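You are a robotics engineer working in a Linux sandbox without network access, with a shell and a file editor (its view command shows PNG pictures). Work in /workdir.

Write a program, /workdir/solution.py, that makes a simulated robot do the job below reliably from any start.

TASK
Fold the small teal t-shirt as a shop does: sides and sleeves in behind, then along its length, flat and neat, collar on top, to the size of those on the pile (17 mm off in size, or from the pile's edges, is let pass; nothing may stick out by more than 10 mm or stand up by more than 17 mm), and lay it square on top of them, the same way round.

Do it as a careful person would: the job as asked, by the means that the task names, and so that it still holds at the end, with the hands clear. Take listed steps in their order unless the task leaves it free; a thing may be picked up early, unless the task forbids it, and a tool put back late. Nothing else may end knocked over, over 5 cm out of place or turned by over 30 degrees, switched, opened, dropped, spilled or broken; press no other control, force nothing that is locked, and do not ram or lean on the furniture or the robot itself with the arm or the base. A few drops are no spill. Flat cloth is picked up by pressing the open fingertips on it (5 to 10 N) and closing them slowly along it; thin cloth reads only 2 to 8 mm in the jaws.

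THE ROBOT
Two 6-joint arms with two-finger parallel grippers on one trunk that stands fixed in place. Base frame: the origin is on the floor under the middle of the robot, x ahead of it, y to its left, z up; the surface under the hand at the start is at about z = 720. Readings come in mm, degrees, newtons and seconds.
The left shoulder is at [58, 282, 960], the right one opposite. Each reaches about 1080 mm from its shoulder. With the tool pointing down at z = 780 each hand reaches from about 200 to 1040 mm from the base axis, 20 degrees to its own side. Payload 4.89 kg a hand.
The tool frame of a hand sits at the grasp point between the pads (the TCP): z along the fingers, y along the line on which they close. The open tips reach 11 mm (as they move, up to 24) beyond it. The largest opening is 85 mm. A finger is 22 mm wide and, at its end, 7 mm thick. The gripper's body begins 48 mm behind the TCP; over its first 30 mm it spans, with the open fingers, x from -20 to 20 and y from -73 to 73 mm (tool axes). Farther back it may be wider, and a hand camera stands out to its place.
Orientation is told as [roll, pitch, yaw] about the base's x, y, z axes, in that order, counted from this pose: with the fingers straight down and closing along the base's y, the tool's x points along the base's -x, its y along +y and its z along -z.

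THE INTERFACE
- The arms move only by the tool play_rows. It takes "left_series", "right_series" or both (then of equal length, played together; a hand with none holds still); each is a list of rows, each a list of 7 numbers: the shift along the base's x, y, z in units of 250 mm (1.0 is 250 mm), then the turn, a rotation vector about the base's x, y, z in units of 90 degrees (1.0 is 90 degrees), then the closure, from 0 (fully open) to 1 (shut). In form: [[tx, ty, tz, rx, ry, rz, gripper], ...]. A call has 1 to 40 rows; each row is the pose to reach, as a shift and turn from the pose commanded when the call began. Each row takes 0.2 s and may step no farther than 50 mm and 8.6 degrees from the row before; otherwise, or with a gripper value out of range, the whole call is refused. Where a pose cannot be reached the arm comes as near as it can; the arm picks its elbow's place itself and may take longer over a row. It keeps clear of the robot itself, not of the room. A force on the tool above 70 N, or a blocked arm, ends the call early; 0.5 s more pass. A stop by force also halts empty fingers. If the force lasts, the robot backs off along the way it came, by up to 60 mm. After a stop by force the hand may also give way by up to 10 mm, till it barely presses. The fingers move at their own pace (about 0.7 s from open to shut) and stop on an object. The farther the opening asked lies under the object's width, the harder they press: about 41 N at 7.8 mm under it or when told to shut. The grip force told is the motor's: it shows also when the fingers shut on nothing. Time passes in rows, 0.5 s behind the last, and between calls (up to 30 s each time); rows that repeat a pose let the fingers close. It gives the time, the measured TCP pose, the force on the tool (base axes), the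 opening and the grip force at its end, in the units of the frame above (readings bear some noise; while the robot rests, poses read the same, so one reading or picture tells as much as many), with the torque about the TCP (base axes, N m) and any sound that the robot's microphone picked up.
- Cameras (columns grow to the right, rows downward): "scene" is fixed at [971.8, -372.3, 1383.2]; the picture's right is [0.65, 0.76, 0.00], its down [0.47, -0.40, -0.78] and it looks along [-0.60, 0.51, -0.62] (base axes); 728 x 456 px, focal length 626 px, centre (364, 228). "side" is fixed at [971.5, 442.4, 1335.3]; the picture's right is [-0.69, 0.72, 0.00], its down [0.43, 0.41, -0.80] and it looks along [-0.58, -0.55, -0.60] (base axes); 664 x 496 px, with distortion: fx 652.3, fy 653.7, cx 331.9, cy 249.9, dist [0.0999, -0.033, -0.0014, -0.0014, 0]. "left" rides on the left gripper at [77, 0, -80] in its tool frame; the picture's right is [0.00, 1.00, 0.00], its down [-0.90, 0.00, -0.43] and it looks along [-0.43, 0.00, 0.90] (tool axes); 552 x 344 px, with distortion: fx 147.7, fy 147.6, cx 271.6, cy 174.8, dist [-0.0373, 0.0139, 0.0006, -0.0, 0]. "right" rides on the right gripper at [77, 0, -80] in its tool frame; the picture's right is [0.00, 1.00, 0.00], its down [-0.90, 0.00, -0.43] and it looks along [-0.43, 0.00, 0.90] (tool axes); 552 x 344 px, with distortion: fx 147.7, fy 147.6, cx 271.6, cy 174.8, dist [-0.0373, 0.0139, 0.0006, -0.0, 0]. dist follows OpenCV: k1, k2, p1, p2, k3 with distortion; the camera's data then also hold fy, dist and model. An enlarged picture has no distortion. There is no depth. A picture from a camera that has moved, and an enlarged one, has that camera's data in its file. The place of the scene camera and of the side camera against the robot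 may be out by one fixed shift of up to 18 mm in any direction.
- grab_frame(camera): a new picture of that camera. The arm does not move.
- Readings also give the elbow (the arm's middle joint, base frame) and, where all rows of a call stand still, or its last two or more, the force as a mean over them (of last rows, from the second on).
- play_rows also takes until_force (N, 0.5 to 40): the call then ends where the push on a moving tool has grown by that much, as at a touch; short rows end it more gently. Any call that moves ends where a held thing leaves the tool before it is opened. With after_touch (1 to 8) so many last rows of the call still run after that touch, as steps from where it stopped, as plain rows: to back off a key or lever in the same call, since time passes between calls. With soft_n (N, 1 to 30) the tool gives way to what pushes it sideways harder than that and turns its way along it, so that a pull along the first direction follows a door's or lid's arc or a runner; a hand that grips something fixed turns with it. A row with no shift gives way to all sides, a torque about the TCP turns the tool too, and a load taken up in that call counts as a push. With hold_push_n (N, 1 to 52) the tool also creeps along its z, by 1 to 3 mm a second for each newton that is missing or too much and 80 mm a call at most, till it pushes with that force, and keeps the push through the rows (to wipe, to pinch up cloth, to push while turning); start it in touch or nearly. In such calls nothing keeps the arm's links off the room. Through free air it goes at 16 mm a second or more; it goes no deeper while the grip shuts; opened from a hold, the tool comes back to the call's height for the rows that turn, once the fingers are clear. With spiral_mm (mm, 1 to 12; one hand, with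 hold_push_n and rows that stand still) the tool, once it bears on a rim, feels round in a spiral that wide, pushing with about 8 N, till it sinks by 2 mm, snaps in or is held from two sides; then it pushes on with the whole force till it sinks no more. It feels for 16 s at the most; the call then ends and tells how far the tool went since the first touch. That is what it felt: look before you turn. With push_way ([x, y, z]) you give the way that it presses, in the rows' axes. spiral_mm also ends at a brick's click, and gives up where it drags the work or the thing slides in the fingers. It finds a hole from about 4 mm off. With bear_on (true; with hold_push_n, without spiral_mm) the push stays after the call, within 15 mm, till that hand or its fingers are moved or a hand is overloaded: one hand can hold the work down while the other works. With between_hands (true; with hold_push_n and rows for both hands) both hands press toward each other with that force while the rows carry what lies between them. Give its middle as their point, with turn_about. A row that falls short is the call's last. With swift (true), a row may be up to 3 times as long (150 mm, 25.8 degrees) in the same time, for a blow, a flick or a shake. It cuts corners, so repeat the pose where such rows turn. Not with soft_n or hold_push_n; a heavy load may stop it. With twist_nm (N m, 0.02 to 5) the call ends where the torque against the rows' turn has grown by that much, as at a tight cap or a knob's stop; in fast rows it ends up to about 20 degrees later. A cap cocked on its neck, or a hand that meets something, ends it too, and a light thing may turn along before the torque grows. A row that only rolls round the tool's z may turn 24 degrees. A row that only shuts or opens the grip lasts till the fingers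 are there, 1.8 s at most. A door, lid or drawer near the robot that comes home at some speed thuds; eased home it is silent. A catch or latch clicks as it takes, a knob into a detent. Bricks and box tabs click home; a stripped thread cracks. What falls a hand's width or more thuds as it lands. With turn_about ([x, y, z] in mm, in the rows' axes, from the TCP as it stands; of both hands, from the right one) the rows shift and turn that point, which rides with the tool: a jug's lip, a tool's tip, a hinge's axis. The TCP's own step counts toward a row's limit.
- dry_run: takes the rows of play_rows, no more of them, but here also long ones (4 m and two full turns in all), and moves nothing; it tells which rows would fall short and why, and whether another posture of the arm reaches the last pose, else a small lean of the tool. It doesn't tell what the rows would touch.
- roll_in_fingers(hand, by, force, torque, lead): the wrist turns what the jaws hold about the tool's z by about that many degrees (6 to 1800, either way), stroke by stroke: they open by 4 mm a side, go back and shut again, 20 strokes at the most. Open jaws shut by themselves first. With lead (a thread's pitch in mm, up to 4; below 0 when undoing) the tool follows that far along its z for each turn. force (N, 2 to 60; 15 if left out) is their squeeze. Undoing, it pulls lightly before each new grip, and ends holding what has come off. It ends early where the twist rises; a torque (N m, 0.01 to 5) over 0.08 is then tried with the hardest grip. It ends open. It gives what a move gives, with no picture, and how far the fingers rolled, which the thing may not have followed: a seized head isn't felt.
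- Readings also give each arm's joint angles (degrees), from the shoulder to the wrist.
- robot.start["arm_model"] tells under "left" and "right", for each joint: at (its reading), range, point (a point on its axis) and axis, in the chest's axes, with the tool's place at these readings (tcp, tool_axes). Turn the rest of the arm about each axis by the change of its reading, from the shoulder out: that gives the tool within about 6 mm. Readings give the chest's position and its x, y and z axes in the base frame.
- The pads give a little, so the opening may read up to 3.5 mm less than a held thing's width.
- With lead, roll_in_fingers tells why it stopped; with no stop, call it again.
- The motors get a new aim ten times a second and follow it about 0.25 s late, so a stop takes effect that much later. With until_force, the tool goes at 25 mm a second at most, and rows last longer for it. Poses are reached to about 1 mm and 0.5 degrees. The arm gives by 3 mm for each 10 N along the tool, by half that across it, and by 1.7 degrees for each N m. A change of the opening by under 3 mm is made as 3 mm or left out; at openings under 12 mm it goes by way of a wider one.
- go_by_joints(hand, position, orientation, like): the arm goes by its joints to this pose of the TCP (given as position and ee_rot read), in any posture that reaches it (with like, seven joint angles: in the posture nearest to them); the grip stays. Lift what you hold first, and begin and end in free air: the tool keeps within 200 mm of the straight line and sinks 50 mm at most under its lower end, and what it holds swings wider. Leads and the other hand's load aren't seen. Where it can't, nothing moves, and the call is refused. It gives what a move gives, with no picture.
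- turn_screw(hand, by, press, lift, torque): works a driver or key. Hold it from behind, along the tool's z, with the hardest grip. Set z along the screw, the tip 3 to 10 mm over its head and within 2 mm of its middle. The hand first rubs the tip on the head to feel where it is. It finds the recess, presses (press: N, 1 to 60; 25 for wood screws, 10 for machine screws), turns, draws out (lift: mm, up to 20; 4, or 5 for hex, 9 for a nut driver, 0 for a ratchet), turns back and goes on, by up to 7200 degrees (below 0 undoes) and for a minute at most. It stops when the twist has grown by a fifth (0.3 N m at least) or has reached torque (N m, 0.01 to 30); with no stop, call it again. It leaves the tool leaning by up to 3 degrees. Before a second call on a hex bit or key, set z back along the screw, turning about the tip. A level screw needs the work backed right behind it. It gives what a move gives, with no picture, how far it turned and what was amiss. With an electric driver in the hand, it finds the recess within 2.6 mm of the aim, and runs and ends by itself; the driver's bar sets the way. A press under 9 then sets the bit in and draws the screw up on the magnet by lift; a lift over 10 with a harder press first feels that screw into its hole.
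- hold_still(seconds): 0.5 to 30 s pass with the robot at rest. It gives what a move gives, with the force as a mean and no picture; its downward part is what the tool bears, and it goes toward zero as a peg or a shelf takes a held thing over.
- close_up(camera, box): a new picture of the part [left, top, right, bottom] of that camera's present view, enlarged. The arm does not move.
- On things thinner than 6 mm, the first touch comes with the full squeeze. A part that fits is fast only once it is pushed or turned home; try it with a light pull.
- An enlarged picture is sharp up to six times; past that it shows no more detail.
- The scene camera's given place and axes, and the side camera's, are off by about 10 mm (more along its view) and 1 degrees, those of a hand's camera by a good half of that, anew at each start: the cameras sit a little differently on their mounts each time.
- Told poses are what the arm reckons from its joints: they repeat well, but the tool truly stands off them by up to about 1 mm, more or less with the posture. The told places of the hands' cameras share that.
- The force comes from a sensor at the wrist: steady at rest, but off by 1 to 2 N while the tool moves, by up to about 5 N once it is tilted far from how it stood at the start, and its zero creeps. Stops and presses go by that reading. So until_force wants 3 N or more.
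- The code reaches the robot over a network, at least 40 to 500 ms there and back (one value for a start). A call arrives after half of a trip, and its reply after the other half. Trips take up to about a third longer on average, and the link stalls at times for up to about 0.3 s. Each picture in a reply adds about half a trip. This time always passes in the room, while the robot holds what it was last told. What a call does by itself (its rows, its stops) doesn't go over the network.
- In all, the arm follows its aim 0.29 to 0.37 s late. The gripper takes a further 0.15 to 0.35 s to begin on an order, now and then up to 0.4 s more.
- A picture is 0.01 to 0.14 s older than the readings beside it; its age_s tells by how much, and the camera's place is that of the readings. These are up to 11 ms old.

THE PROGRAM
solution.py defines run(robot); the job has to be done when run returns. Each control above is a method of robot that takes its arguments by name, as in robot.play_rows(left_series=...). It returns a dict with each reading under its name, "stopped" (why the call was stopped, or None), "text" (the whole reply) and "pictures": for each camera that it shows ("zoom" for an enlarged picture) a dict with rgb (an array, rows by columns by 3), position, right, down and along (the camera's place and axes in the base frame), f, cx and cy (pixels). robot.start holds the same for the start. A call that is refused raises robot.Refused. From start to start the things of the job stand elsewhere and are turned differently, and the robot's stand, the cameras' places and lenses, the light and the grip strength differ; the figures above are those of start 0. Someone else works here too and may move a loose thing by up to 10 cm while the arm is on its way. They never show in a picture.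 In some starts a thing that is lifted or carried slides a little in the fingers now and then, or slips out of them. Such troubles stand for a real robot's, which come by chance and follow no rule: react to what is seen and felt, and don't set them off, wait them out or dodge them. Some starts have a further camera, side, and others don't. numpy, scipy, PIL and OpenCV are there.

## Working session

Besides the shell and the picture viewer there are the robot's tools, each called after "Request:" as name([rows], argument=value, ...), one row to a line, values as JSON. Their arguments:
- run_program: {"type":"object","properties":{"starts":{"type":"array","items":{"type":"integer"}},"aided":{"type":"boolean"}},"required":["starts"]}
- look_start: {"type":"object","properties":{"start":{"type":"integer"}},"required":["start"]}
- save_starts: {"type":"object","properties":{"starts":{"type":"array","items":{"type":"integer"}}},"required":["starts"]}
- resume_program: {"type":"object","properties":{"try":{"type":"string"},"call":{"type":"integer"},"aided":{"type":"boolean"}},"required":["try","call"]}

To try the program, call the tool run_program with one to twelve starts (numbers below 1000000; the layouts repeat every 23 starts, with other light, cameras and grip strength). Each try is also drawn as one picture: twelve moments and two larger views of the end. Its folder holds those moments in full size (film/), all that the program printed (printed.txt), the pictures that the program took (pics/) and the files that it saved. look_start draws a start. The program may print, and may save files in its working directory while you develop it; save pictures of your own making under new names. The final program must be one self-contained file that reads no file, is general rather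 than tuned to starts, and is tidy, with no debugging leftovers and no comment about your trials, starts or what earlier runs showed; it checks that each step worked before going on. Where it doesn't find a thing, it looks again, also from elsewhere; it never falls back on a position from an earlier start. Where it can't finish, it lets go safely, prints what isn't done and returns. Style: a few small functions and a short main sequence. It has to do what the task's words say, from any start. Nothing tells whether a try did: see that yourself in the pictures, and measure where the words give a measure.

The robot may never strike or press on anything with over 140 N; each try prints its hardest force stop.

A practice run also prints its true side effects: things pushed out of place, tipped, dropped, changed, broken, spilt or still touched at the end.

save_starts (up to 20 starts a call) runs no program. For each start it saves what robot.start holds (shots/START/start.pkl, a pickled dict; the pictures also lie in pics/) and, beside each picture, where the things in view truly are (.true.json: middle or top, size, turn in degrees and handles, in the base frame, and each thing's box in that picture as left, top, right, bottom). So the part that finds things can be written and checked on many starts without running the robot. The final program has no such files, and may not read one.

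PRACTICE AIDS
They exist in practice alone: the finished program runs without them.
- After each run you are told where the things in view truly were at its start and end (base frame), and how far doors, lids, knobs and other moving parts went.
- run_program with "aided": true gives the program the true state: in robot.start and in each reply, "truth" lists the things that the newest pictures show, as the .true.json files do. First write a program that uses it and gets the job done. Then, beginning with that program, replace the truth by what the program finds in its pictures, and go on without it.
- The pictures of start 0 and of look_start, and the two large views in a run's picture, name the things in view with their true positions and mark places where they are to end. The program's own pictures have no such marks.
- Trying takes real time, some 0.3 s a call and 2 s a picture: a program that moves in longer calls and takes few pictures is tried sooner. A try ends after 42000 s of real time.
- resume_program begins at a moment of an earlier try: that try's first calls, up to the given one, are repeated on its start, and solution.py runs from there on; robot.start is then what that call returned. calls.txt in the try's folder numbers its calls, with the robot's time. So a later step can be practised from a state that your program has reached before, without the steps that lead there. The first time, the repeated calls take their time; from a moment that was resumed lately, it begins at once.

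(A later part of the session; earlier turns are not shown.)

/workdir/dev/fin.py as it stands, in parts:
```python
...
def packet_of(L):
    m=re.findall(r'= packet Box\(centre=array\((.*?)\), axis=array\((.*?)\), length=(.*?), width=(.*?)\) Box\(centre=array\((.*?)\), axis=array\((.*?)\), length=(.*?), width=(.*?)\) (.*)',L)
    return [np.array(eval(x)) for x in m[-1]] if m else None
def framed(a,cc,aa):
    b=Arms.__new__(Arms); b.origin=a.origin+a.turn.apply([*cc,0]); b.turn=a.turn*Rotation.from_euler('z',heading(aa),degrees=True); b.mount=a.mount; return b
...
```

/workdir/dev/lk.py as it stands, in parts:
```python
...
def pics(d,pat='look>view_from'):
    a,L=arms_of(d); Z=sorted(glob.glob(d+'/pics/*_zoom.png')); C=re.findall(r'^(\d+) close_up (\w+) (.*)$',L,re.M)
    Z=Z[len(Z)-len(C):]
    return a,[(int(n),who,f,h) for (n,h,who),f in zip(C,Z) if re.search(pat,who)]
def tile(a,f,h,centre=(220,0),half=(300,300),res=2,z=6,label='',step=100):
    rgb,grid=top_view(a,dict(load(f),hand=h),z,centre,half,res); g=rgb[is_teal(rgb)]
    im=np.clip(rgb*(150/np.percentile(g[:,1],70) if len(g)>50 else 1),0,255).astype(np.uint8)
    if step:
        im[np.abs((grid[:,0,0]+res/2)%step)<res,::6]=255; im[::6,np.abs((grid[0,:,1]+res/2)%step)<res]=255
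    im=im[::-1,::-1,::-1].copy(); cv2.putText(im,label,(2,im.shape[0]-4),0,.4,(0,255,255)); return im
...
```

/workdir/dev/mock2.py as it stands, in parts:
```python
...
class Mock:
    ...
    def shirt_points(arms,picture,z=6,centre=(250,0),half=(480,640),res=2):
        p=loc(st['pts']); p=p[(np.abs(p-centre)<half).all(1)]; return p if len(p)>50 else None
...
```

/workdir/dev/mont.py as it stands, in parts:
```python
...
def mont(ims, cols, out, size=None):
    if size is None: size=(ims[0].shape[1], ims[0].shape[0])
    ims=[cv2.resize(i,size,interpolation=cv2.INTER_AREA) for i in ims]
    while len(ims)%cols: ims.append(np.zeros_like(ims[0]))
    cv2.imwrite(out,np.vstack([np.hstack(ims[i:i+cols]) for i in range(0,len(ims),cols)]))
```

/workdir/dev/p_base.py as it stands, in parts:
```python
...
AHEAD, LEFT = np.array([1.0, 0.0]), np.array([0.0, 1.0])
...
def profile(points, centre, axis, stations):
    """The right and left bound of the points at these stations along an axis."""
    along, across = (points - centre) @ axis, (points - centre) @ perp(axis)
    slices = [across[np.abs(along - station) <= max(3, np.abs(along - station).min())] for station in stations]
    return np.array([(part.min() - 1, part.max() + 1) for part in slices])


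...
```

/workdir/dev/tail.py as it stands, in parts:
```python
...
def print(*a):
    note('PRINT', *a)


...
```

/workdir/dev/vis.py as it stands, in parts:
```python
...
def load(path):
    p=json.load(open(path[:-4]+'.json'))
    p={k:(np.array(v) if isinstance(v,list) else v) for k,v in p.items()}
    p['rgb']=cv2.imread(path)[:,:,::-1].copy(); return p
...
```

```bash
cd /workdir/dev; sed -n '/fold_length/,$p' ../runs/033_start1123/log.txt | cut -c1-210 | head -90
```

```text
111 [2307s t=221.7] fold>fold_length>pinch>approach l[483 50 108 -89 -6 -30] F[-0.1 0.8 -1.5] w34.8 r[487 -49 110 90 -7 37] F[1.2 -0.6 -0.9] w35.1  
112 close_up left fold>fold_length>pinch>seen_closely
   = seen_closely Grip(edge=([488.,  56.]), outward=([1.  , 0.01]), yaw=(-89.47382905240518), lean=([ 0.08, -9.  ]))
113 close_up right fold>fold_length>pinch>seen_closely
   = seen_closely Grip(edge=([491., -54.]), outward=([1.  , 0.01]), yaw=(90.52617094759482), lean=([-0.08,  9.  ]))
114 [2323s t=224.0] fold>fold_length>pinch>touch_down l[484 51 2 -90 -6 -30] F[-0.7 1.3 5.6] w34.8 r[486 -48 3 91 -7 36] F[0.5 -1.1 7.1] w35.1  
      T [[479, -14, 11], [482, -22, 22], [156, 39, 26], [151, -33, 19]] neck [67, 0, 2] open 0.48 top 753.0
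   = touch_down {'left': 7.1, 'right': 8.0}
115 [2363s t=226.5] fold>fold_length>pinch l[469 51 16 -90 -7 -30] F[0.5 0.8 -1.8] w3.2 r[473 -49 17 91 -8 36] F[1.1 -1.5 -0.4] w2.3  
      T [[469, -14, 28], [480, -29, 39], [159, 37, 24], [155, -36, 19]] neck [70, -1, 2] open 0.46 top 762.0
116 [2430s t=230.2] fold>fold_length>turn_over l[99 45 26 -89 35 -9] F[0.4 1.5 2.0] w3.2 r[98 -63 26 90 35 9] F[2.4 -1.5 0.3] w2.3  
      T [[78, -19, 18], [90, -36, 35], [151, 38, 15], [151, -37, 15]] neck [70, -1, 2] open 0.24 top 762.0
117 [2463s t=232.5] fold>fold_length>let_go l[65 45 96 -89 35 -9] F[0.6 2.1 0.7] w28.1 r[64 -63 96 91 35 9] F[2.3 -1.2 -0.5] w28.4  
      T [[75, -20, 4], [72, -39, 7], [153, 37, 16], [152, -37, 16]] neck [70, -1, 2] open 0.24 top 757.0
118 [2468s t=238.9] fold>fold_length>look>view_from>approach l[250 386 299 0 0 0] F[-0.7 0.4 -0.1] w85.3 r[165 -9 300 0 0 0] F[1.1 0.4 -0.7] w84.7  
119 close_up right fold>fold_length>look>view_from
120 [2471s t=242.4] bring_in_reach>look_at_pile>view_from>approach l[250 386 299 0 0 0] F[-0.6 0.7 0.0] w85.3 r[324 -378 380 0 0 0] F[0.4 0.0 0.1] w84.7  
121 close_up right bring_in_reach>look_at_pile>view_from
   = look_at_pile Box(centre=([ 324.27, -416.56]), axis=([ 1.  , -0.05]), length=(227.92519236859056), width=(186.3796560216644))
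   = hold l -29 45 78 lack 40; r 2 45 -66 lack 0;
122 [2475s t=245.8] bring_in_reach>slide_pile>approach l[250 386 299 0 0 0] F[-0.2 1.1 0.0] w85.3 r[338 -433 122 -3 0 0] F[0.3 0.7 0.8] w84.7  
123 [2475s t=247.0] bring_in_reach>slide_pile r[338 -433 87 -3 0 0] F[0.6 0.7 -0.3] w84.7  
124 [2479s t=250.7] bring_in_reach>slide_pile r[338 -433 49 -3 0 0] F[1.2 -0.1 -0.1] w84.7 stopped in row 15 (right hand): the force on the tool change 
125 [2488s t=253.4] bring_in_reach>slide_pile r[313 -403 43 -3 0 0] F[3.2 -3.3 7.0] w85.5  
126 [2492s t=254.6] bring_in_reach>slide_pile r[311 -400 100 -3 0 0] F[0.5 0.4 -0.3] w84.7  
127 [2495s t=257.4] slide_pile>look_at_pile>view_from>approach l[250 386 299 0 0 0] F[-0.6 0.8 -0.1] w85.3 r[296 -342 377 0 0 0] F[0.9 -0.5 -0.5] w84.7  
128 close_up right bring_in_reach>slide_pile>look_at_pile>view_from
   = look_at_pile Box(centre=([ 298.51, -386.51]), axis=([ 1.  , -0.05]), length=(227.76240623235944), width=(186.38359604366374))
   = packet Box(centre=array([165.81757284,  -8.47004274]), axis=array([0.99995783, 0.00918329]), length=np.float64(217.55199537348713), width=np.float64(166.01145111912473)) Box(centre=array([ 298.51203422, -3
   = hold l -29 45 78 lack 0; r 5 45 -66 lack 0;
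129 [2500s t=262.5] stack>stack>lift_packet>pinch>approach l[261 65 108 -90 -9 -29] F[0.0 1.2 -1.9] w40.9 r[261 -69 105 91 -9 5] F[0.9 0.4 1.2] w40.9  
130 [2519s t=264.3] stack>lift_packet>pinch>touch_down l[263 65 3 -90 -8 -30] F[0.3 0.4 8.8] w41.2 r[263 -69 2 91 -9 5] F[1.6 0.5 13.0] w41.5  
      T [[76, -20, 4], [73, -40, 7], [153, 37, 17], [153, -38, 16]] neck [70, -2, 2] open 0.25 top 756.0
   = touch_down {'left': 10.700000000000001, 'right': 11.8}
131 [2568s t=266.3] stack>stack>lift_packet>pinch l[261 65 15 -90 -9 -29] F[-0.1 0.5 -2.1] w2.9 r[261 -69 13 91 -9 5] F[0.8 0.0 1.0] w5.5  
      T [[89, -17, 4], [87, -40, 7], [165, 36, 16], [165, -38, 16]] neck [83, -1, 2] open 0.23 top 756.0
132 [2628s t=269.3] stack>stack>lift_packet l[195 64 321 -90 0 -29] F[0.2 1.3 -2.1] w2.9 r[195 -69 318 91 0 5] F[0.7 0.4 -0.6] w5.5  
      T [[184, 72, 119], [179, -43, 138], [195, 35, 193], [196, -25, 179]] neck [210, -9, 121] open 0.1 top 1062.0
133 [2799s t=277.8] stack>stack l[218 -309 80 -105 39 -34] F[0.9 2.8 0.1] w2.3 r[209 -443 78 89 45 3] F[3.9 -1.0 -1.1] w5.5  
      T [[425, -286, 58], [383, -447, 79], [345, -356, 71], [371, -387, 74]] neck [408, -411, 64] open 0.29 top 820.0
134 close_up side stack>stack>_zoom
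135 [2834s t=279.8] stack>stack>let_go l[183 -307 88 -105 39 -34] F[1.1 2.4 -0.2] w26.4 r[175 -441 86 89 45 3] F[3.4 -1.1 -1.8] w25.5  
      T [[425, -286, 58], [384, -447, 79], [345, -356, 71], [371, -387, 74]] neck [409, -411, 64] open 0.3 top 823.0
136 [2835s t=281.0] stack>stack l[184 -257 159 -105 39 -34] F[0.9 2.5 -0.5] w26.4 r[175 -442 156 89 45 3] F[3.3 -2.6 -0.4] w25.5  
137 [2839s t=286.6] pat>pat>approach l[250 386 299 0 0 0] F[-0.1 0.8 -0.3] w85.3 r[221 -406 114 87 0 0] F[0.9 0.2 -0.1] w45.2  
138 [2901s t=291.6] pat>pat r[355 -412 106 87 0 0] F[1.3 0.2 -0.2] w45.2  
      T [[425, -286, 58], [385, -448, 75], [345, -355, 71], [371, -389, 73]] neck [412, -413, 64] open 0.3 top 823.0
139 [2910s t=293.6] pat>pat>approach l[249 386 299 0 0 0] F[-0.7 0.9 -0.2] w85.3 r[224 -356 113 87 0 0] F[2.0 0.2 0.1] w45.2  
140 [2989s t=298.8] pat>pat r[358 -362 107 87 0 0] F[0.6 0.4 -0.3] w45.2  
      T [[425, -285, 58], [385, -447, 76], [345, -355, 68], [371, -390, 72]] neck [411, -412, 64] open 0.3 top 820.0
141 [2993s t=301.1] pat>pat>approach l[250 386 299 0 0 0] F[-0.1 0.3 -0.2] w85.3 r[219 -456 114 87 0 0] F[1.1 0.6 -0.2] w45.2  
142 [3053s t=306.1] pat>pat r[353 -462 105 87 0 0] F[0.4 1.0 0.4] w45.2  
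      T [[424, -286, 58], [387, -445, 70], [345, -356, 68], [370, -392, 72]] neck [410, -414, 64] open 0.3 top 820.0
143 [3057s t=308.5] pat>pat>approach l[250 386 299 0 0 0] F[0.0 0.7 -0.5] w85.3 r[227 -306 113 87 0 0] F[0.6 -0.6 0.1] w45.2  
144 [3120s t=313.6] pat>pat r[360 -313 105 87 0 0] F[0.5 -0.3 0.2] w45.2  
      T [[424, -285, 57], [387, -443, 70], [345, -355, 68], [371, -389, 73]] neck [407, -408, 64] open 0.3 top 814.0
145 [3130s t=317.2] _run_code>pat l[250 386 299 0 0 0] F[-0.2 0.7 -0.3] w85.3 r[248 -383 296 0 0 0] F[0.6 0.0 -0.6] w85.3  
146 close_up side _run_code>pat>_zoom
147 [3132s t=319.4] check_result>look>view_from>approach l[250 386 299 0 0 0] F[-0.3 0.3 -0.3] w85.3 r[297 -354 377 1 0 0] F[1.4 0.3 -0.8] w85.3  
148 close_up right check_result>look>view_from
PRINT Not done: the shirt lies on the pile, but is off the pile's size or edges
149 [3134s t=321.3] _run_code>withdraw l[250 386 299 0 0 0] F[-0.2 0.6 -0.4] w85.3 r[248 -383 297 0 0 0] F[1.4 -0.1 0.4] w85.3  
```

```bash
cd /workdir/dev; cat > hs.py <<'P'
import re,glob,sys,numpy as np
from fin import packet_of
perp=lambda v:np.array([-v[1],v[0]])
for d in sorted(sum([glob.glob(f'../runs/{r}_start*') for r in sys.argv[1:]],[])):
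    try: L=open(d+'/log.txt').read()
    except: continue
    m=packet_of(L)
    if not m: continue
    c,ax,ln,w,pc,pax,pl,pw,h=m
    T=L[L.rindex('= packet'):].split('\n')
    def tr(i):
        for l in T[i+1:i+3]:
            k=re.match(r'      T (\[\[.*?\]\]) neck (\[.*?\])',l)
            if k: return np.array(eval(k[1])+[eval(k[2])],float)
    def hands(l): return [(np.array(k[1].split(),float),float(k[2])) for k in re.finditer(r' [lr]\[(.*?)\] F\[.*?\] w([\d.]+)',l)]
    ip=[i for i,l in enumerate(T) if re.search(r'>pinch l\[',l)]; il=[i for i,l in enumerate(T) if re.search(r'>lift_packet l\[',l)]; iS=[i for i,l in enumerate(T) if re.search(r'stack>stack l\[',l)]
    if not(ip and il and iS) or tr(ip[-1]) is None: continue
    H=hands(T[ip[-1]]); H2=hands(T[il[-1]]); H3=hands(T[iS[0]])
    if len(H)<2: continue
    q0,q1,q2=tr(ip[-1]),tr(il[-1]),tr(iS[0])
    if q1 is None or q2 is None: continue
    f=lambda q,c,a:((q[:,:2]-c)@perp(a)).round().astype(int)
    a0,a1,a2=f(q0,c,ax),f(q1,c,ax),f(q2,pc,pax)
    push=re.findall(r"touch_down \{'left': ([\d.]+), 'right': ([\d.]+)",'\n'.join(T))
    print('%-14s L%-2d W%3d'%(d[8:],int(d.split('start')[1])%23,w),'acr %3d %3d'%tuple((x[0][:2]-c)@perp(ax) for x in H),'sl %3d %3d'%tuple(x[0][4:6]@perp(ax) for x in H),'F %4.1f %4.1f'%tuple(map(float,push[0])),'w %.1f %.1f'%tuple(x[1] for x in H2),'-> %.1f %.1f'%tuple(x[1] for x in H3),'| hemL %4d %4d %4d | hemR %4d %4d %4d | shL %3d %3d %3d | shR %3d %3d %3d | neck %3d %3d %3d'%tuple(x for k in range(5) for x in (a0[k],a1[k],a2[k])))
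P
python3 hs.py 025 026 028 030 033
```

```text
025_start105   L13 W170 acr  60 -73 sl -30 -22 F  9.2  8.9 w 6.0 4.8 -> 5.6 4.4 | hemL   34   57   78 | hemR  -15  -23  -22 | shL  52  50  50 | shR -59 -61 -55 | neck   8  12  21
025_start112   L20 W170 acr  64 -63 sl  -5   5 F  7.1  6.6 w 7.1 5.9 -> 7.1 5.9 | hemL   27   47   50 | hemR   -3  -14  -19 | shL  -2  -9 -16 | shR -51 -49 -50 | neck   3   4   4
025_start156   L18 W176 acr  72 -63 sl -25   5 F 10.2 15.1 w 2.9 6.8 -> 2.4 6.8 | hemL   30  128   98 | hemR  -27  -39  -51 | shL -44 -45 -46 | shR -40  33  54 | neck -11 -18 -24
025_start52    L6  W171 acr  63 -64 sl  -4   5 F  8.5  7.9 w 6.3 6.3 -> 5.9 5.9 | hemL    9   20   27 | hemR  -16  -23  -28 | shL -17 -21 -29 | shR  48  47  44 | neck   5  -1  -4
025_start53    L7  W156 acr  60 -63 sl -14   5 F  7.9  5.9 w 5.6 6.0 -> 4.4 6.0 | hemL   14   46   51 | hemR  -18  -40  -57 | shL  75  67  52 | shR -60 -60 -68 | neck  -2  -5 -15
025_start73    L4  W172 acr  72 -63 sl -23   5 F  5.3  7.8 w 6.8 5.9 -> 6.4 5.9 | hemL    8   39   41 | hemR  -18  -19  -28 | shL -17 -14 -18 | shR -62 -61 -66 | neck   0  -1  -3
025_start78    L9  W172 acr  60 -71 sl -26 -16 F 10.2  8.1 w 7.0 6.3 -> 7.0 6.3 | hemL   16   22   41 | hemR  -14  -45  -64 | shL -13 -24 -32 | shR -20 -17 -13 | neck  27  26  35
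025_start80    L11 W168 acr  71 -61 sl -29   4 F  7.6 14.2 w 5.6 7.3 -> 4.5 7.3 | hemL  -13    7   11 | hemR  -36  -22  -38 | shL -24 -25 -35 | shR -42 -42 -41 | neck -10  -7 -14
025_start82    L13 W178 acr  59 -69 sl -17  -7 F  6.5 13.6 w 7.3 5.9 -> 6.6 5.9 | hemL   24   23   31 | hemR  -28  -41  -48 | shL  11  14  14 | shR -53 -50 -52 | neck   8   9   8
025_start84    L15 W176 acr  59 -65 sl -13  -3 F  8.1 11.0 w 5.6 6.4 -> 5.1 6.1 | hemL   23   42   48 | hemR  -19  -30  -34 | shL   7   0  -3 | shR  10  10  12 | neck   4  -6 -14
026_start107   L15 W174 acr  59 -69 sl -17  -7 F  7.3 11.7 w 6.3 5.9 -> 6.3 5.9 | hemL  -15    9   13 | hemR  -36  -49  -61 | shL -46 -48 -54 | shR  16  14  14 | neck   1  -6  -5
026_start128   L13 W162 acr  59 -70 sl -26 -16 F 10.2 12.0 w 6.5 6.5 -> 6.5 5.9 | hemL   30   53   60 | hemR  -62  -62  -61 | shL  30  35  43 | shR -65 -65 -64 | neck   9  13  13
026_start135   L20 W158 acr  63 -64 sl  -5   5 F  7.7  6.7 w 5.2 5.6 -> 5.2 5.6 | hemL   -8   22   26 | hemR  -49  -30  -31 | shL   6   7   7 | shR -56 -58 -55 | neck  -7  -9  -4
026_start151   L13 W174 acr  60 -69 sl -19  -9 F  8.6 12.4 w 6.5 6.1 -> 6.1 5.4 | hemL   49   65   75 | hemR  -48  -67  -61 | shL  -5  -8   4 | shR  11   8  16 | neck   4   1   6
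026_start179   L18 W168 acr  70 -62 sl -27   4 F  8.5 12.9 w 4.0 5.6 -> 3.6 5.6 | hemL   56  107   95 | hemR  -10  -21  -27 | shL  -7  -6  -7 | shR -29 -20  37 | neck -15 -20 -31
026_start202   L18 W174 acr  71 -63 sl -25   4 F  7.7 16.6 w 4.3 6.9 -> 3.6 6.9 | hemL   37   67   76 | hemR  -15  -44  -64 | shL  17  16   9 | shR -18 -17   4 | neck -36 -34 -32
026_start60    L14 W168 acr  60 -71 sl -23 -13 F  8.7  7.1 w 6.5 6.5 -> 6.0 6.5 | hemL    5   37   43 | hemR   -7  -29  -35 | shL  63  55  55 | shR -47 -44 -46 | neck  -2  -4  -4
026_start67    L21 W166 acr  63 -64 sl  -5   4 F  7.5  7.8 w 5.2 7.2 -> 4.5 6.8 | hemL   21   18   23 | hemR  -17  -18  -21 | shL  67  62  60 | shR -24 -29 -32 | neck   1  -8 -16
026_start76    L7  W172 acr  60 -64 sl -14   1 F  9.7  8.4 w 5.7 6.7 -> 5.2 6.3 | hemL   42   83  108 | hemR  -39  -36  -33 | shL -18 -19 -20 | shR -68 -62 -57 | neck  12  12  10
026_start86    L17 W166 acr  61 -63 sl  -8   5 F  9.3  9.7 w 6.1 7.1 -> 5.1 6.8 | hemL    0    5   10 | hemR  -10  -19  -34 | shL  58  57  53 | shR  -2  -3   0 | neck  -1  -7 -15
026_start96    L4  W158 acr  60 -64 sl -29   4 F  7.3  5.3 w 6.0 6.0 -> 5.2 6.0 | hemL   16   24   28 | hemR  -48  -55  -62 | shL  59  55  51 | shR -24 -25 -24 | neck  -7 -10  -8
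028_start104   L12 W171 acr  59 -70 sl -20  -9 F  7.8  8.6 w 6.8 5.6 -> 6.5 5.6 | hemL   14   26   34 | hemR   -3  -26  -30 | shL  -2 -14 -15 | shR  35  25  32 | neck   0  -3  -8
028_start119   L4  W170 acr  60 -63 sl -28   5 F  8.5  8.7 w 6.1 6.5 -> 4.9 6.5 | hemL   28   54   63 | hemR  -40  -41  -50 | shL  13  11   4 | shR -44 -42 -43 | neck  11   8  -8
028_start124   L9  W172 acr  61 -71 sl -21 -11 F  7.9  9.3 w 7.2 6.9 -> 6.9 6.3 | hemL   17   35   39 | hemR  -40  -54  -70 | shL   7   3  -5 | shR  39  32  37 | neck   1   1   3
028_start130   L15 W158 acr  59 -67 sl -17  -6 F  8.5 10.8 w 6.8 7.3 -> 6.5 7.3 | hemL   12   11    6 | hemR  -30  -35  -43 | shL  59  59  61 | shR -60 -57 -55 | neck  10  14   9
028_start147   L9  W166 acr  60 -71 sl -25 -14 F 11.5  8.6 w 6.0 6.5 -> 5.5 6.0 | hemL   22   58   75 | hemR  -53  -64  -75 | shL   9  10   1 | shR -74 -70 -59 | neck  19  16  22
028_start158   L20 W168 acr  65 -64 sl  -5   5 F  9.3  6.3 w 6.4 6.1 -> 6.1 6.1 | hemL    8   35   38 | hemR  -32  -39  -40 | shL  -4  -9  -4 | shR  19   9  10 | neck  -6 -18 -13
028_start174   L13 W172 acr  60 -73 sl -29 -21 F 11.4  8.6 w 7.2 6.1 -> 6.7 6.1 | hemL   35   71   94 | hemR  -66  -61  -52 | shL -23 -24 -19 | shR -65 -64 -58 | neck  15  10  12
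028_start271   L18 W168 acr  71 -63 sl -26   4 F  6.8 13.0 w 5.8 6.4 -> 4.8 6.7 | hemL   57   63   74 | hemR   -6  -18  -31 | shL -16 -19 -26 | shR -27 -26 -26 | neck -11 -15 -19
028_start95    L3  W164 acr  60 -69 sl -14  -4 F  8.2  7.5 w 6.3 6.7 -> 5.9 6.7 | hemL   10   24   34 | hemR   -9  -24  -29 | shL -11 -19 -22 | shR -74 -74 -63 | neck   9   5   6
028_start99    L7  W172 acr  60 -65 sl -14   1 F  7.8  5.7 w 7.6 6.8 -> 6.8 6.8 | hemL   22   25   32 | hemR  -52  -57  -57 | shL  -9  -9  -6 | shR -54 -54 -54 | neck  10   5   4
030_start1002  L13 W170 acr  57 -72 sl -30 -19 F 11.6  8.4 w 4.8 6.4 -> 4.8 6.4 | hemL   41   36   55 | hemR  -30  -42  -39 | shL  29  28  33 | shR -52 -52 -39 | neck  14  -4   0
030_start1003  L14 W166 acr  60 -70 sl -17  -7 F  8.2  7.7 w 6.1 6.1 -> 5.6 6.1 | hemL    5   30   31 | hemR  -26  -26  -34 | shL -17 -21 -25 | shR -57 -57 -59 | neck  14  10   3
030_start1007  L18 W174 acr  72 -60 sl -26   4 F  7.9 14.0 w 6.1 6.1 -> 4.8 6.1 | hemL   16   34   39 | hemR  -16  -17  -20 | shL  -7 -12 -12 | shR -54 -54 -47 | neck   4  -2  -5
030_start1009  L20 W162 acr  64 -64 sl  -5   5 F  8.5  6.3 w 6.0 5.5 -> 6.0 5.3 | hemL   -5   12   16 | hemR  -29  -44  -40 | shL -15 -23 -16 | shR -33 -36 -40 | neck   8   3   1
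030_start1021  L9  W162 acr  58 -72 sl -22 -12 F  9.2  7.9 w 4.9 5.6 -> 4.5 5.2 | hemL   15   20   30 | hemR  -43  -50  -60 | shL   8   3   3 | shR -34 -35 -34 | neck  13   3   3
030_start1025  L13 W172 acr  59 -72 sl -30 -20 F  8.8  9.9 w 6.5 6.8 -> 6.1 6.5 | hemL   17   30   46 | hemR  -45  -60  -61 | shL  23  26  36 | shR -48 -51 -44 | neck  12   7  13
030_start1030  L18 W161 acr  72 -60 sl -26   4 F  7.0 13.8 w 4.4 8.4 -> 2.8 8.0 | hemL   -6   35   61 | hemR  -25  -16  -29 | shL   6   8   6 | shR -70 -64 -15 | neck  -6  -8  -1
030_start1053  L18 W173 acr  72 -61 sl -26   4 F  5.7 14.8 w 5.2 6.8 -> 4.4 6.8 | hemL    6   24   35 | hemR   -6  -20  -25 | shL -32 -37 -33 | shR -61 -60 -47 | neck  -6 -14 -20
030_start996   L7  W170 acr  60 -63 sl -14   5 F  8.4  6.9 w 6.4 6.4 -> 5.5 6.1 | hemL   20   48   55 | hemR  -28  -32  -40 | shL  -7 -12 -15 | shR  41  37  44 | neck   1 -10  -8
030_start998   L9  W158 acr  59 -72 sl -25 -15 F  8.3 10.8 w 6.3 6.6 -> 5.9 6.6 | hemL    1   16   25 | hemR  -28  -26  -33 | shL  43  47  50 | shR -69 -66 -61 | neck  12  12  14
033_start1105  L1  W166 acr  58 -71 sl -23 -13 F  9.5 10.7 w 6.3 5.3 -> 5.9 5.0 | hemL   15   36   43 | hemR  -21  -13  -15 | shL  -9  -7  -9 | shR -61 -57 -51 | neck   8  13  17
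033_start1107  L3  W164 acr  60 -68 sl -14  -4 F  8.3  7.4 w 6.3 6.3 -> 6.1 6.1 | hemL    4   12   16 | hemR   -2  -14  -18 | shL -47 -49 -48 | shR -70 -68 -67 | neck  14  11  11
033_start1109  L5  W168 acr  63 -63 sl  -4   5 F  5.4  7.5 w 6.4 5.6 -> 5.9 5.6 | hemL    6    8   12 | hemR   -9  -30  -38 | shL -20 -27 -29 | shR -60 -62 -61 | neck   4  -5  -3
033_start1110  L6  W166 acr  60 -66 sl -11  -1 F 11.0  7.2 w 6.8 6.4 -> 6.4 6.4 | hemL    4   17   18 | hemR  -14  -40  -41 | shL  -2  -5  -2 | shR -76 -78 -78 | neck  18   9  10
033_start1115  L11 W168 acr  72 -62 sl -29   4 F  8.1 14.7 w 5.9 6.5 -> 5.3 6.5 | hemL   28   45   57 | hemR  -14   -3   -5 | shL  16  22  18 | shR -29 -29 -27 | neck  -7  -8 -20
033_start1122  L18 W166 acr  72 -62 sl -25   4 F  7.4 13.5 w 5.1 6.1 -> 4.8 6.1 | hemL   11   25   30 | hemR  -28  -20  -21 | shL -12 -16 -11 | shR -67 -68 -61 | neck  13   4   5
033_start1123  L19 W166 acr  72 -61 sl -28   5 F 10.7 11.8 w 2.9 5.5 -> 2.3 5.5 | hemL   -8   80  107 | hemR  -31  -35  -56 | shL  44  43  33 | shR -30 -17   3 | neck   8  -1 -19
033_start1126  L22 W168 acr  59 -69 sl -17  -4 F 10.0  6.5 w 6.0 6.4 -> 5.2 6.4 | hemL   32   70   78 | hemR  -30  -40  -40 | shL -23 -20 -21 | shR -62 -59 -60 | neck   3   1  -1
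033_start1145  L18 W170 acr  71 -61 sl -26   4 F  8.2 13.9 w 6.1 6.5 -> 5.0 6.1 | hemL    2   21   33 | hemR  -22  -34  -43 | shL -33 -37 -47 | shR  35  33  43 | neck  -6  -4  -9
```

```bash
cd /workdir/dev; cat > sp.py <<'P'
import sys
from fin import *
exec(open('p_act.py').read())
ims=[];A=[]
for d in sorted(sum([glob.glob(f'../runs/{r}_start*') for r in sys.argv[1:]],[])):
    a,P=pics(d); L=open(d+'/log.txt').read(); m=re.findall(r'= strip Box\(centre=array\((.*?)\), axis=array\((.*?)\), length=(.*?), width=(.*?)\)\n',L)
    if not m: continue
    c,ax,ln,w=[np.array(eval(x)) for x in m[-1]]
    k=[p for p in P if 'fold_length' in p[1]][0][0]; p=[p for p in P if p[0]<k and 'look' in p[1]][-1]
    b=framed(a,c,-ax); pts=shirt_points(b,dict(load(p[2]),hand=p[3]),8,centre=(0,0),half=(260,150),res=1.0)
    pr=profile(pts,np.zeros(2),AHEAD,np.array([50,100,160,220,280,340,390,420])-ln/2)
    print('%-14s'%d[8:],'L',pr[:,1].round().astype(int),'R',(-pr[:,0]).round().astype(int),'W',np.diff(pr)[:,0].round().astype(int)); A.append(np.diff(pr)[:,0])
    ims.append(tile(b,p[2],p[3],(0,0),(245,120),1.0,8,d[8:],0))
print(np.mean(A,0).round(),np.std(A,0).round())
mont(ims[-14:],7,'v.png',(240,490))
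P
python3 sp.py 030 033
```

```text
030_start1000  L [84 85 82 82 81 79 77 75] R [89 85 84 81 82 82 79 75] W [173 170 166 163 163 161 156 150]
030_start1002  L [ 92  88  85  82  84  84  84 -37] R [92 89 85 82 75 71 63 59] W [184 177 170 164 159 155 147  22]
030_start1003  L [87 84 81 84 83 84 83 80] R [84 83 83 82 81 78 75 74] W [171 167 164 166 164 162 158 154]
030_start1007  L [88 90 86 86 84 84 83 82] R [84 88 87 87 82 79 75 70] W [172 178 173 173 166 163 158 152]
030_start1009  L [86 81 81 79 77 76 74 72] R [84 82 80 78 76 74 70 68] W [170 163 161 157 153 150 144 140]
030_start1021  L [85 84 82 80 86 85 83 80] R [86 83 81 80 77 75 72 68] W [171 167 163 160 163 160 155 148]
030_start1025  L [88 88 86 84 81 78 76 75] R [87 88 86 84 84 79 77 75] W [175 176 172 168 165 157 153 150]
030_start1030  L [86 82 80 79 76 73 71 70] R [84 82 77 80 82 83 82 80] W [170 164 157 159 158 156 153 150]
030_start1053  L [96 90 85 84 86 87 86 82] R [91 90 88 81 79 75 72 67] W [187 180 173 165 165 162 158 149]
030_start992   L [79 80 77 74 87 88 91 90] R [82 78 77 75 70 66 58 52] W [161 158 154 149 157 154 149 142]
030_start996   L [86 88 84 83 80 77 74 72] R [88 87 85 85 86 84 79 74] W [174 175 169 168 166 161 153 146]
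030_start998   L [84 83 79 80 80 80 78 77] R [84 80 79 75 73 70 64 61] W [168 163 158 155 153 150 142 138]
033_start1105  L [87 85 82 84 83 84 83 82] R [85 85 83 82 80 80 77 73] W [172 170 165 166 163 164 160 155]
033_start1107  L [86 85 81 83 81 85 85 85] R [86 84 82 81 76 69 64 59] W [172 169 163 164 157 154 149 144]
033_start1109  L [88 86 84 85 90 92 93 92] R [89 88 84 82 77 72 67 62] W [177 174 168 167 167 164 160 154]
033_start1110  L [89 86 85 83 82 80 79 42] R [88 84 82 81 78 74 69 66] W [177 170 167 164 160 154 148 108]
033_start1114  L [95 91 88 88 89 88 87 86] R [90 91 89 87 86 83 79 75] W [185 182 177 175 175 171 166 161]
033_start1115  L [88 86 84 84 84 82 76 75] R [87 87 84 82 76 72 69 66] W [175 173 168 166 160 154 145 141]
033_start1122  L [85 85 82 82 84 86 84 82] R [89 84 83 82 76 73 71 67] W [174 169 165 164 160 159 155 149]
033_start1123  L [85 85 82 82 82 84 83 80] R [88 86 81 80 78 75 73 73] W [173 171 163 162 160 159 156 153]
033_start1126  L [87 85 83 84 86 88 87 86] R [88 85 82 85 84 79 75 72] W [175 170 165 169 170 167 162 158]
033_start1137  L [93 93 90 89 89 89 87 83] R [93 92 89 89 86 84 80 77] W [186 185 179 178 175 173 167 160]
033_start1145  L [86 87 84 85 82 81 80 78] R [85 86 86 83 82 80 79 78] W [171 173 170 168 164 161 159 156]
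[174. 171. 167. 165. 163. 160. 154. 143.] [ 6.  6.  6.  6.  6.  6.  7. 28.]
```

View /workdir/dev/v.png

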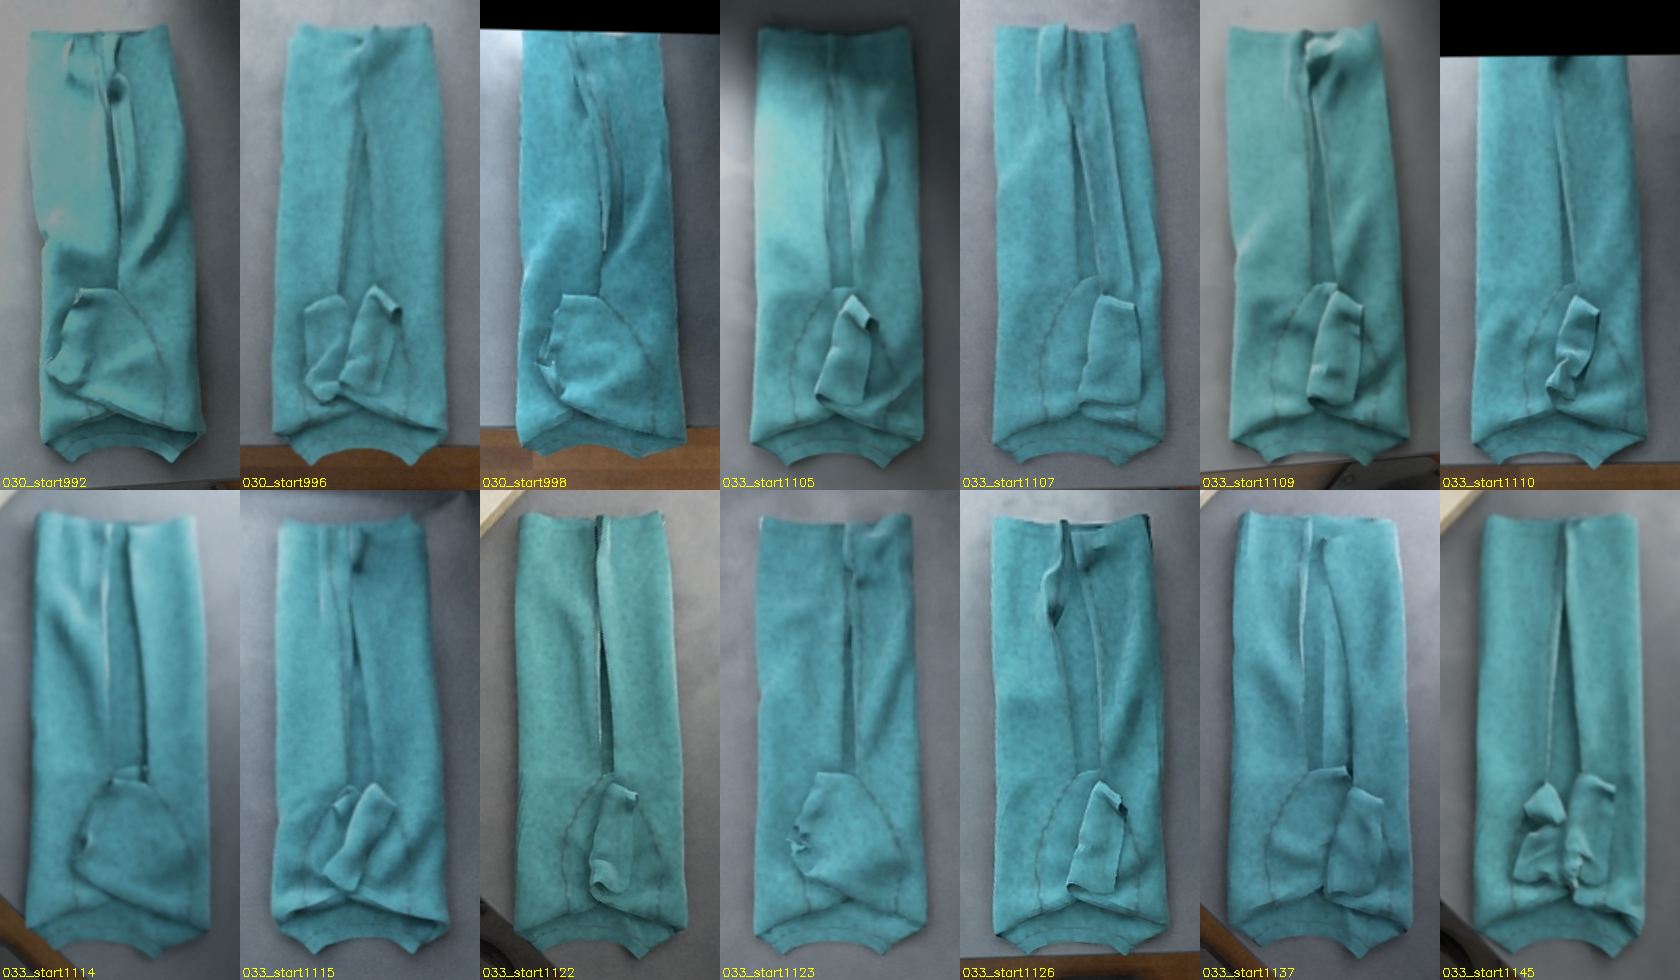

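```bash
cd /workdir/dev; cat > hc5.py <<'P'
import re,glob,sys,numpy as np
perp=lambda v:np.array([-v[1],v[0]])
for d in sorted(sum([glob.glob(f'../runs/{r}_start*') for r in sys.argv[1:]],[])):
    try: L=open(d+'/log.txt').read()
    except: continue
    m=re.findall(r'= body Box\(centre=array\((.*?)\), axis=array\((.*?)\), length',L)
    if not m or 'lift_packet' not in L or int(d.split('start')[1])%23 in(10,18): continue
    c,ax=[np.array(eval(x)) for x in m[-1]]; ax=-ax
    T=L[L.rindex(' left ',0,L.rindex('= bounds')) if 0 else [k.start() for k in re.finditer('= body',L)][-2]:].split('\n')
    out=[];last=None
    for i,l in enumerate(T):
        k=re.match(r'\d+ \[.*?\] (\S+) ([lr])\[',l)
        if k: last=k[1],k[2]
        t=re.match(r'      T (\[\[.*?\]\]) neck',l)
        if t and last and re.search(r'(fold_edge>turn_over|let_go|fold_length>pinch|fold_length>turn_over|lift_packet|stack>stack)$',last[0]):
            q=np.array(eval(t[1]),float); y=((q[:2,:2]-c)@perp(ax)).round().astype(int)
            if last[0].endswith('stack'): break
            out.append('%s%s %3d %3d'%(last[1],{'over':'T','t_go':'G','inch':'P','cket':'H'}[last[0][-4:]],*y))
    print('%-14s'%d[8:],'|'.join(out))
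P
python3 hc5.py 026 028 030 033
```

```text
026_start107   lT   1 -147|lG -20 -147|lG -22 -147|rT -19 -44|rG -20  -9|rG -22 -10|lP -22 -17|lT  -8 -30|lG -11 -29|lH  14 -45
026_start128   lT   8 -144|lG  10 -144|lG   9 -145|rT  10 -33|rG  10 -13|rG   9  -7|lP  20 -15|lT  13 -60|lG  27 -63|lH  50 -64
026_start135   lT   2 -157|lG   1 -157|lG -14 -157|rT  -8 -26|rG -12 -23|rG -21 -32|lP -17 -27|lT   9 -34|lG   4 -33|lH  31 -21
026_start151   lT   9 -155|lG  11 -155|lG   4 -155|rT   5 -21|rG   5  -7|rG  -6 -14|lP  -4 -22|lT  85  -9|lG  85  -9|lH  94 -37
026_start60    lT  18 -160|lG  12 -160|lG   7 -160|rT  12  -1|rG  15  -5|rG  16  -5|lP  15  -6|lT  11  -3|lG   9  -3|lH  38 -28
026_start67    lT   3 -158|lG   1 -158|lG  -4 -158|rT  -1 -29|rG   4 -14|rG   4 -10|lP  10 -11|lT  25 -16|lG  21 -16|lH  20 -16
026_start76    lT  31 -142|lG  24 -142|lG   8 -142|rT  10 -18|rG  10  -6|rG   7  -6|lP   9  -9|lT  34 -26|lG  47 -26|lH  88 -32
026_start86    lT  12 -154|lG   5 -154|lG  -3 -154|rT   3  -3|rG  10  -2|rG  10  -3|lP   4  -4|lT  15  -6|lG   4  -6|lH   7 -16
026_start96    lT  -8 -141|lG -12 -141|lG -13 -141|rT -12   6|rG -12   5|rG -12   7|lP  -6   5|lT  18 -42|lG  16 -42|lH  28 -51
028_start104   lT  18 -154|lG  17 -154|lG -10 -153|rT  -8 -13|rG  -6  -8|rG -11 -14|lP  -9 -13|lT  37  16|lG  36  21|lH  40 -11
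028_start119   lT   8 -160|lG  12 -160|lG   8 -160|rT  10 -16|rG  10 -19|rG   6 -27|lP  12 -24|lT  31 -39|lG  31 -37|lH  59 -36
028_start124   lT   9 -148|lG   8 -148|lG   7 -148|rT   8 -20|rG   8   1|rG   4  -2|lP   2  -9|lT  24 -30|lG  21 -30|lH  43 -46
028_start130   lT  -8 -147|lG  -8 -147|lG  -8 -147|rT  -6  -9|rG  -6  -5|rG  -8  -5|lP   0  -6|lT  21 -31|lG   9 -30|lH  16 -30
028_start147   lT   2 -145|lG   4 -145|lG   0 -145|rT   1 -25|rG   2  -4|rG  -4  -9|lP  11 -12|lT  36 -50|lG  23 -50|lH  61 -61
028_start158   lT  16 -141|lG  12 -141|lG   8 -139|rT  12   2|rG  10   8|rG   7   6|lP   8  -3|lT   8 -33|lG   7 -28|lH  38 -36
028_start174   lT   7 -145|lG   5 -145|lG   5 -145|rT   8 -25|rG  17  -3|rG  12  -8|lP   9  -8|lT  37 -61|lG  37 -61|lH  73 -59
028_start95    lT  13 -150|lG   6 -150|lG  -2 -150|rT   0   2|rG  -1   0|rG  -2  -2|lP   5  -2|lT  12  -8|lG  12  -6|lH  28 -20
028_start99    lT  12 -150|lG  11 -150|lG   3 -150|rT   4 -40|rG   4 -19|rG   1 -19|lP   3 -27|lT  30 -47|lG  27 -47|lH  31 -51
030_start1002  lT   8 -140|lG  -1 -140|lG -11 -140|rT  -8 -28|rG  -6 -11|rG -11  -5|lP  -3  -9|lT  53 -16|lG  53 -15|lH  44 -33
030_start1003  lT  10 -143|lG  11 -143|lG  11 -143|rT  14 -29|rG  14  -4|rG  14   3|lP  16  -1|lT   6 -30|lG  -1 -30|lH  30 -26
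030_start1009  lT   3 -160|lG  -3 -160|lG -17 -160|rT -15 -21|rG -16  -6|rG -20   0|lP -16  -7|lT  -3 -26|lG  -7 -26|lH  13 -43
030_start1021  lT  -3 -146|lG -10 -146|lG -12 -146|rT -10 -34|rG -11 -30|rG -13 -26|lP  -5 -34|lT   8 -45|lG   9 -45|lH  18 -52
030_start1025  lT  14 -140|lG   4 -140|lG  -2 -140|rT  -1 -20|rG  -2  -3|rG  -6  -3|lP  -4  -8|lT  15 -39|lG  19 -39|lH  35 -54
030_start996   lT  21 -139|lG  19 -139|lG   0 -138|rT  -2  -8|rG  -2  -7|rG  -4  -8|lP  -2 -15|lT  19 -27|lG  19 -25|lH  52 -28
030_start998   lT  12 -151|lG   5 -151|lG -10 -151|rT  -5 -22|rG  -5  12|rG  -7  11|lP -10   4|lT  17 -19|lG  10 -19|lH  21 -21
033_start1105  lT  10 -151|lG  11 -151|lG  -8 -151|rT  -6 -18|rG  -7 -10|rG  -8 -11|lP  -8 -12|lT   9 -25|lG   9 -25|lH  31 -18
033_start1107  lT  11 -156|lG   2 -156|lG  -8 -156|rT  -4 -40|rG   1 -11|rG  -6 -17|lP  -7 -18|lT  10   5|lG   9   5|lH  12 -14
033_start1109  lT  16 -144|lG  15 -144|lG  -6 -144|rT  -3  -6|rG  -2  -7|rG  -6 -12|lP  -1 -13|lT  27   8|lG  23  10|lH  15 -22
033_start1110  lT   7 -159|lG   0 -159|lG -15 -159|rT -14 -38|rG -14 -25|rG -21 -26|lP -17 -20|lT   5 -10|lG   6  -9|lH  18 -39
033_start1115  lT  14 -150|lG  14 -150|lG   8 -150|rT  15  11|rG  25   0|rG  22  -2|lP  32  -1|lT  46  -1|lG  41  -1|lH  53   5
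033_start1123  lT  10 -132|lG   1 -132|lG  -8 -132|rT  -1  -6|rG  -2 -10|rG  -5 -12|lP  -6 -21|lT  -6 -23|lG  -7 -26|lH  84 -31
033_start1126  lT   2 -141|lG   1 -141|lG -10 -141|rT  -1 -12|rG   8 -14|rG   2 -19|lP  -4 -28|lT  43 -14|lG  43 -14|lH  73 -37
```

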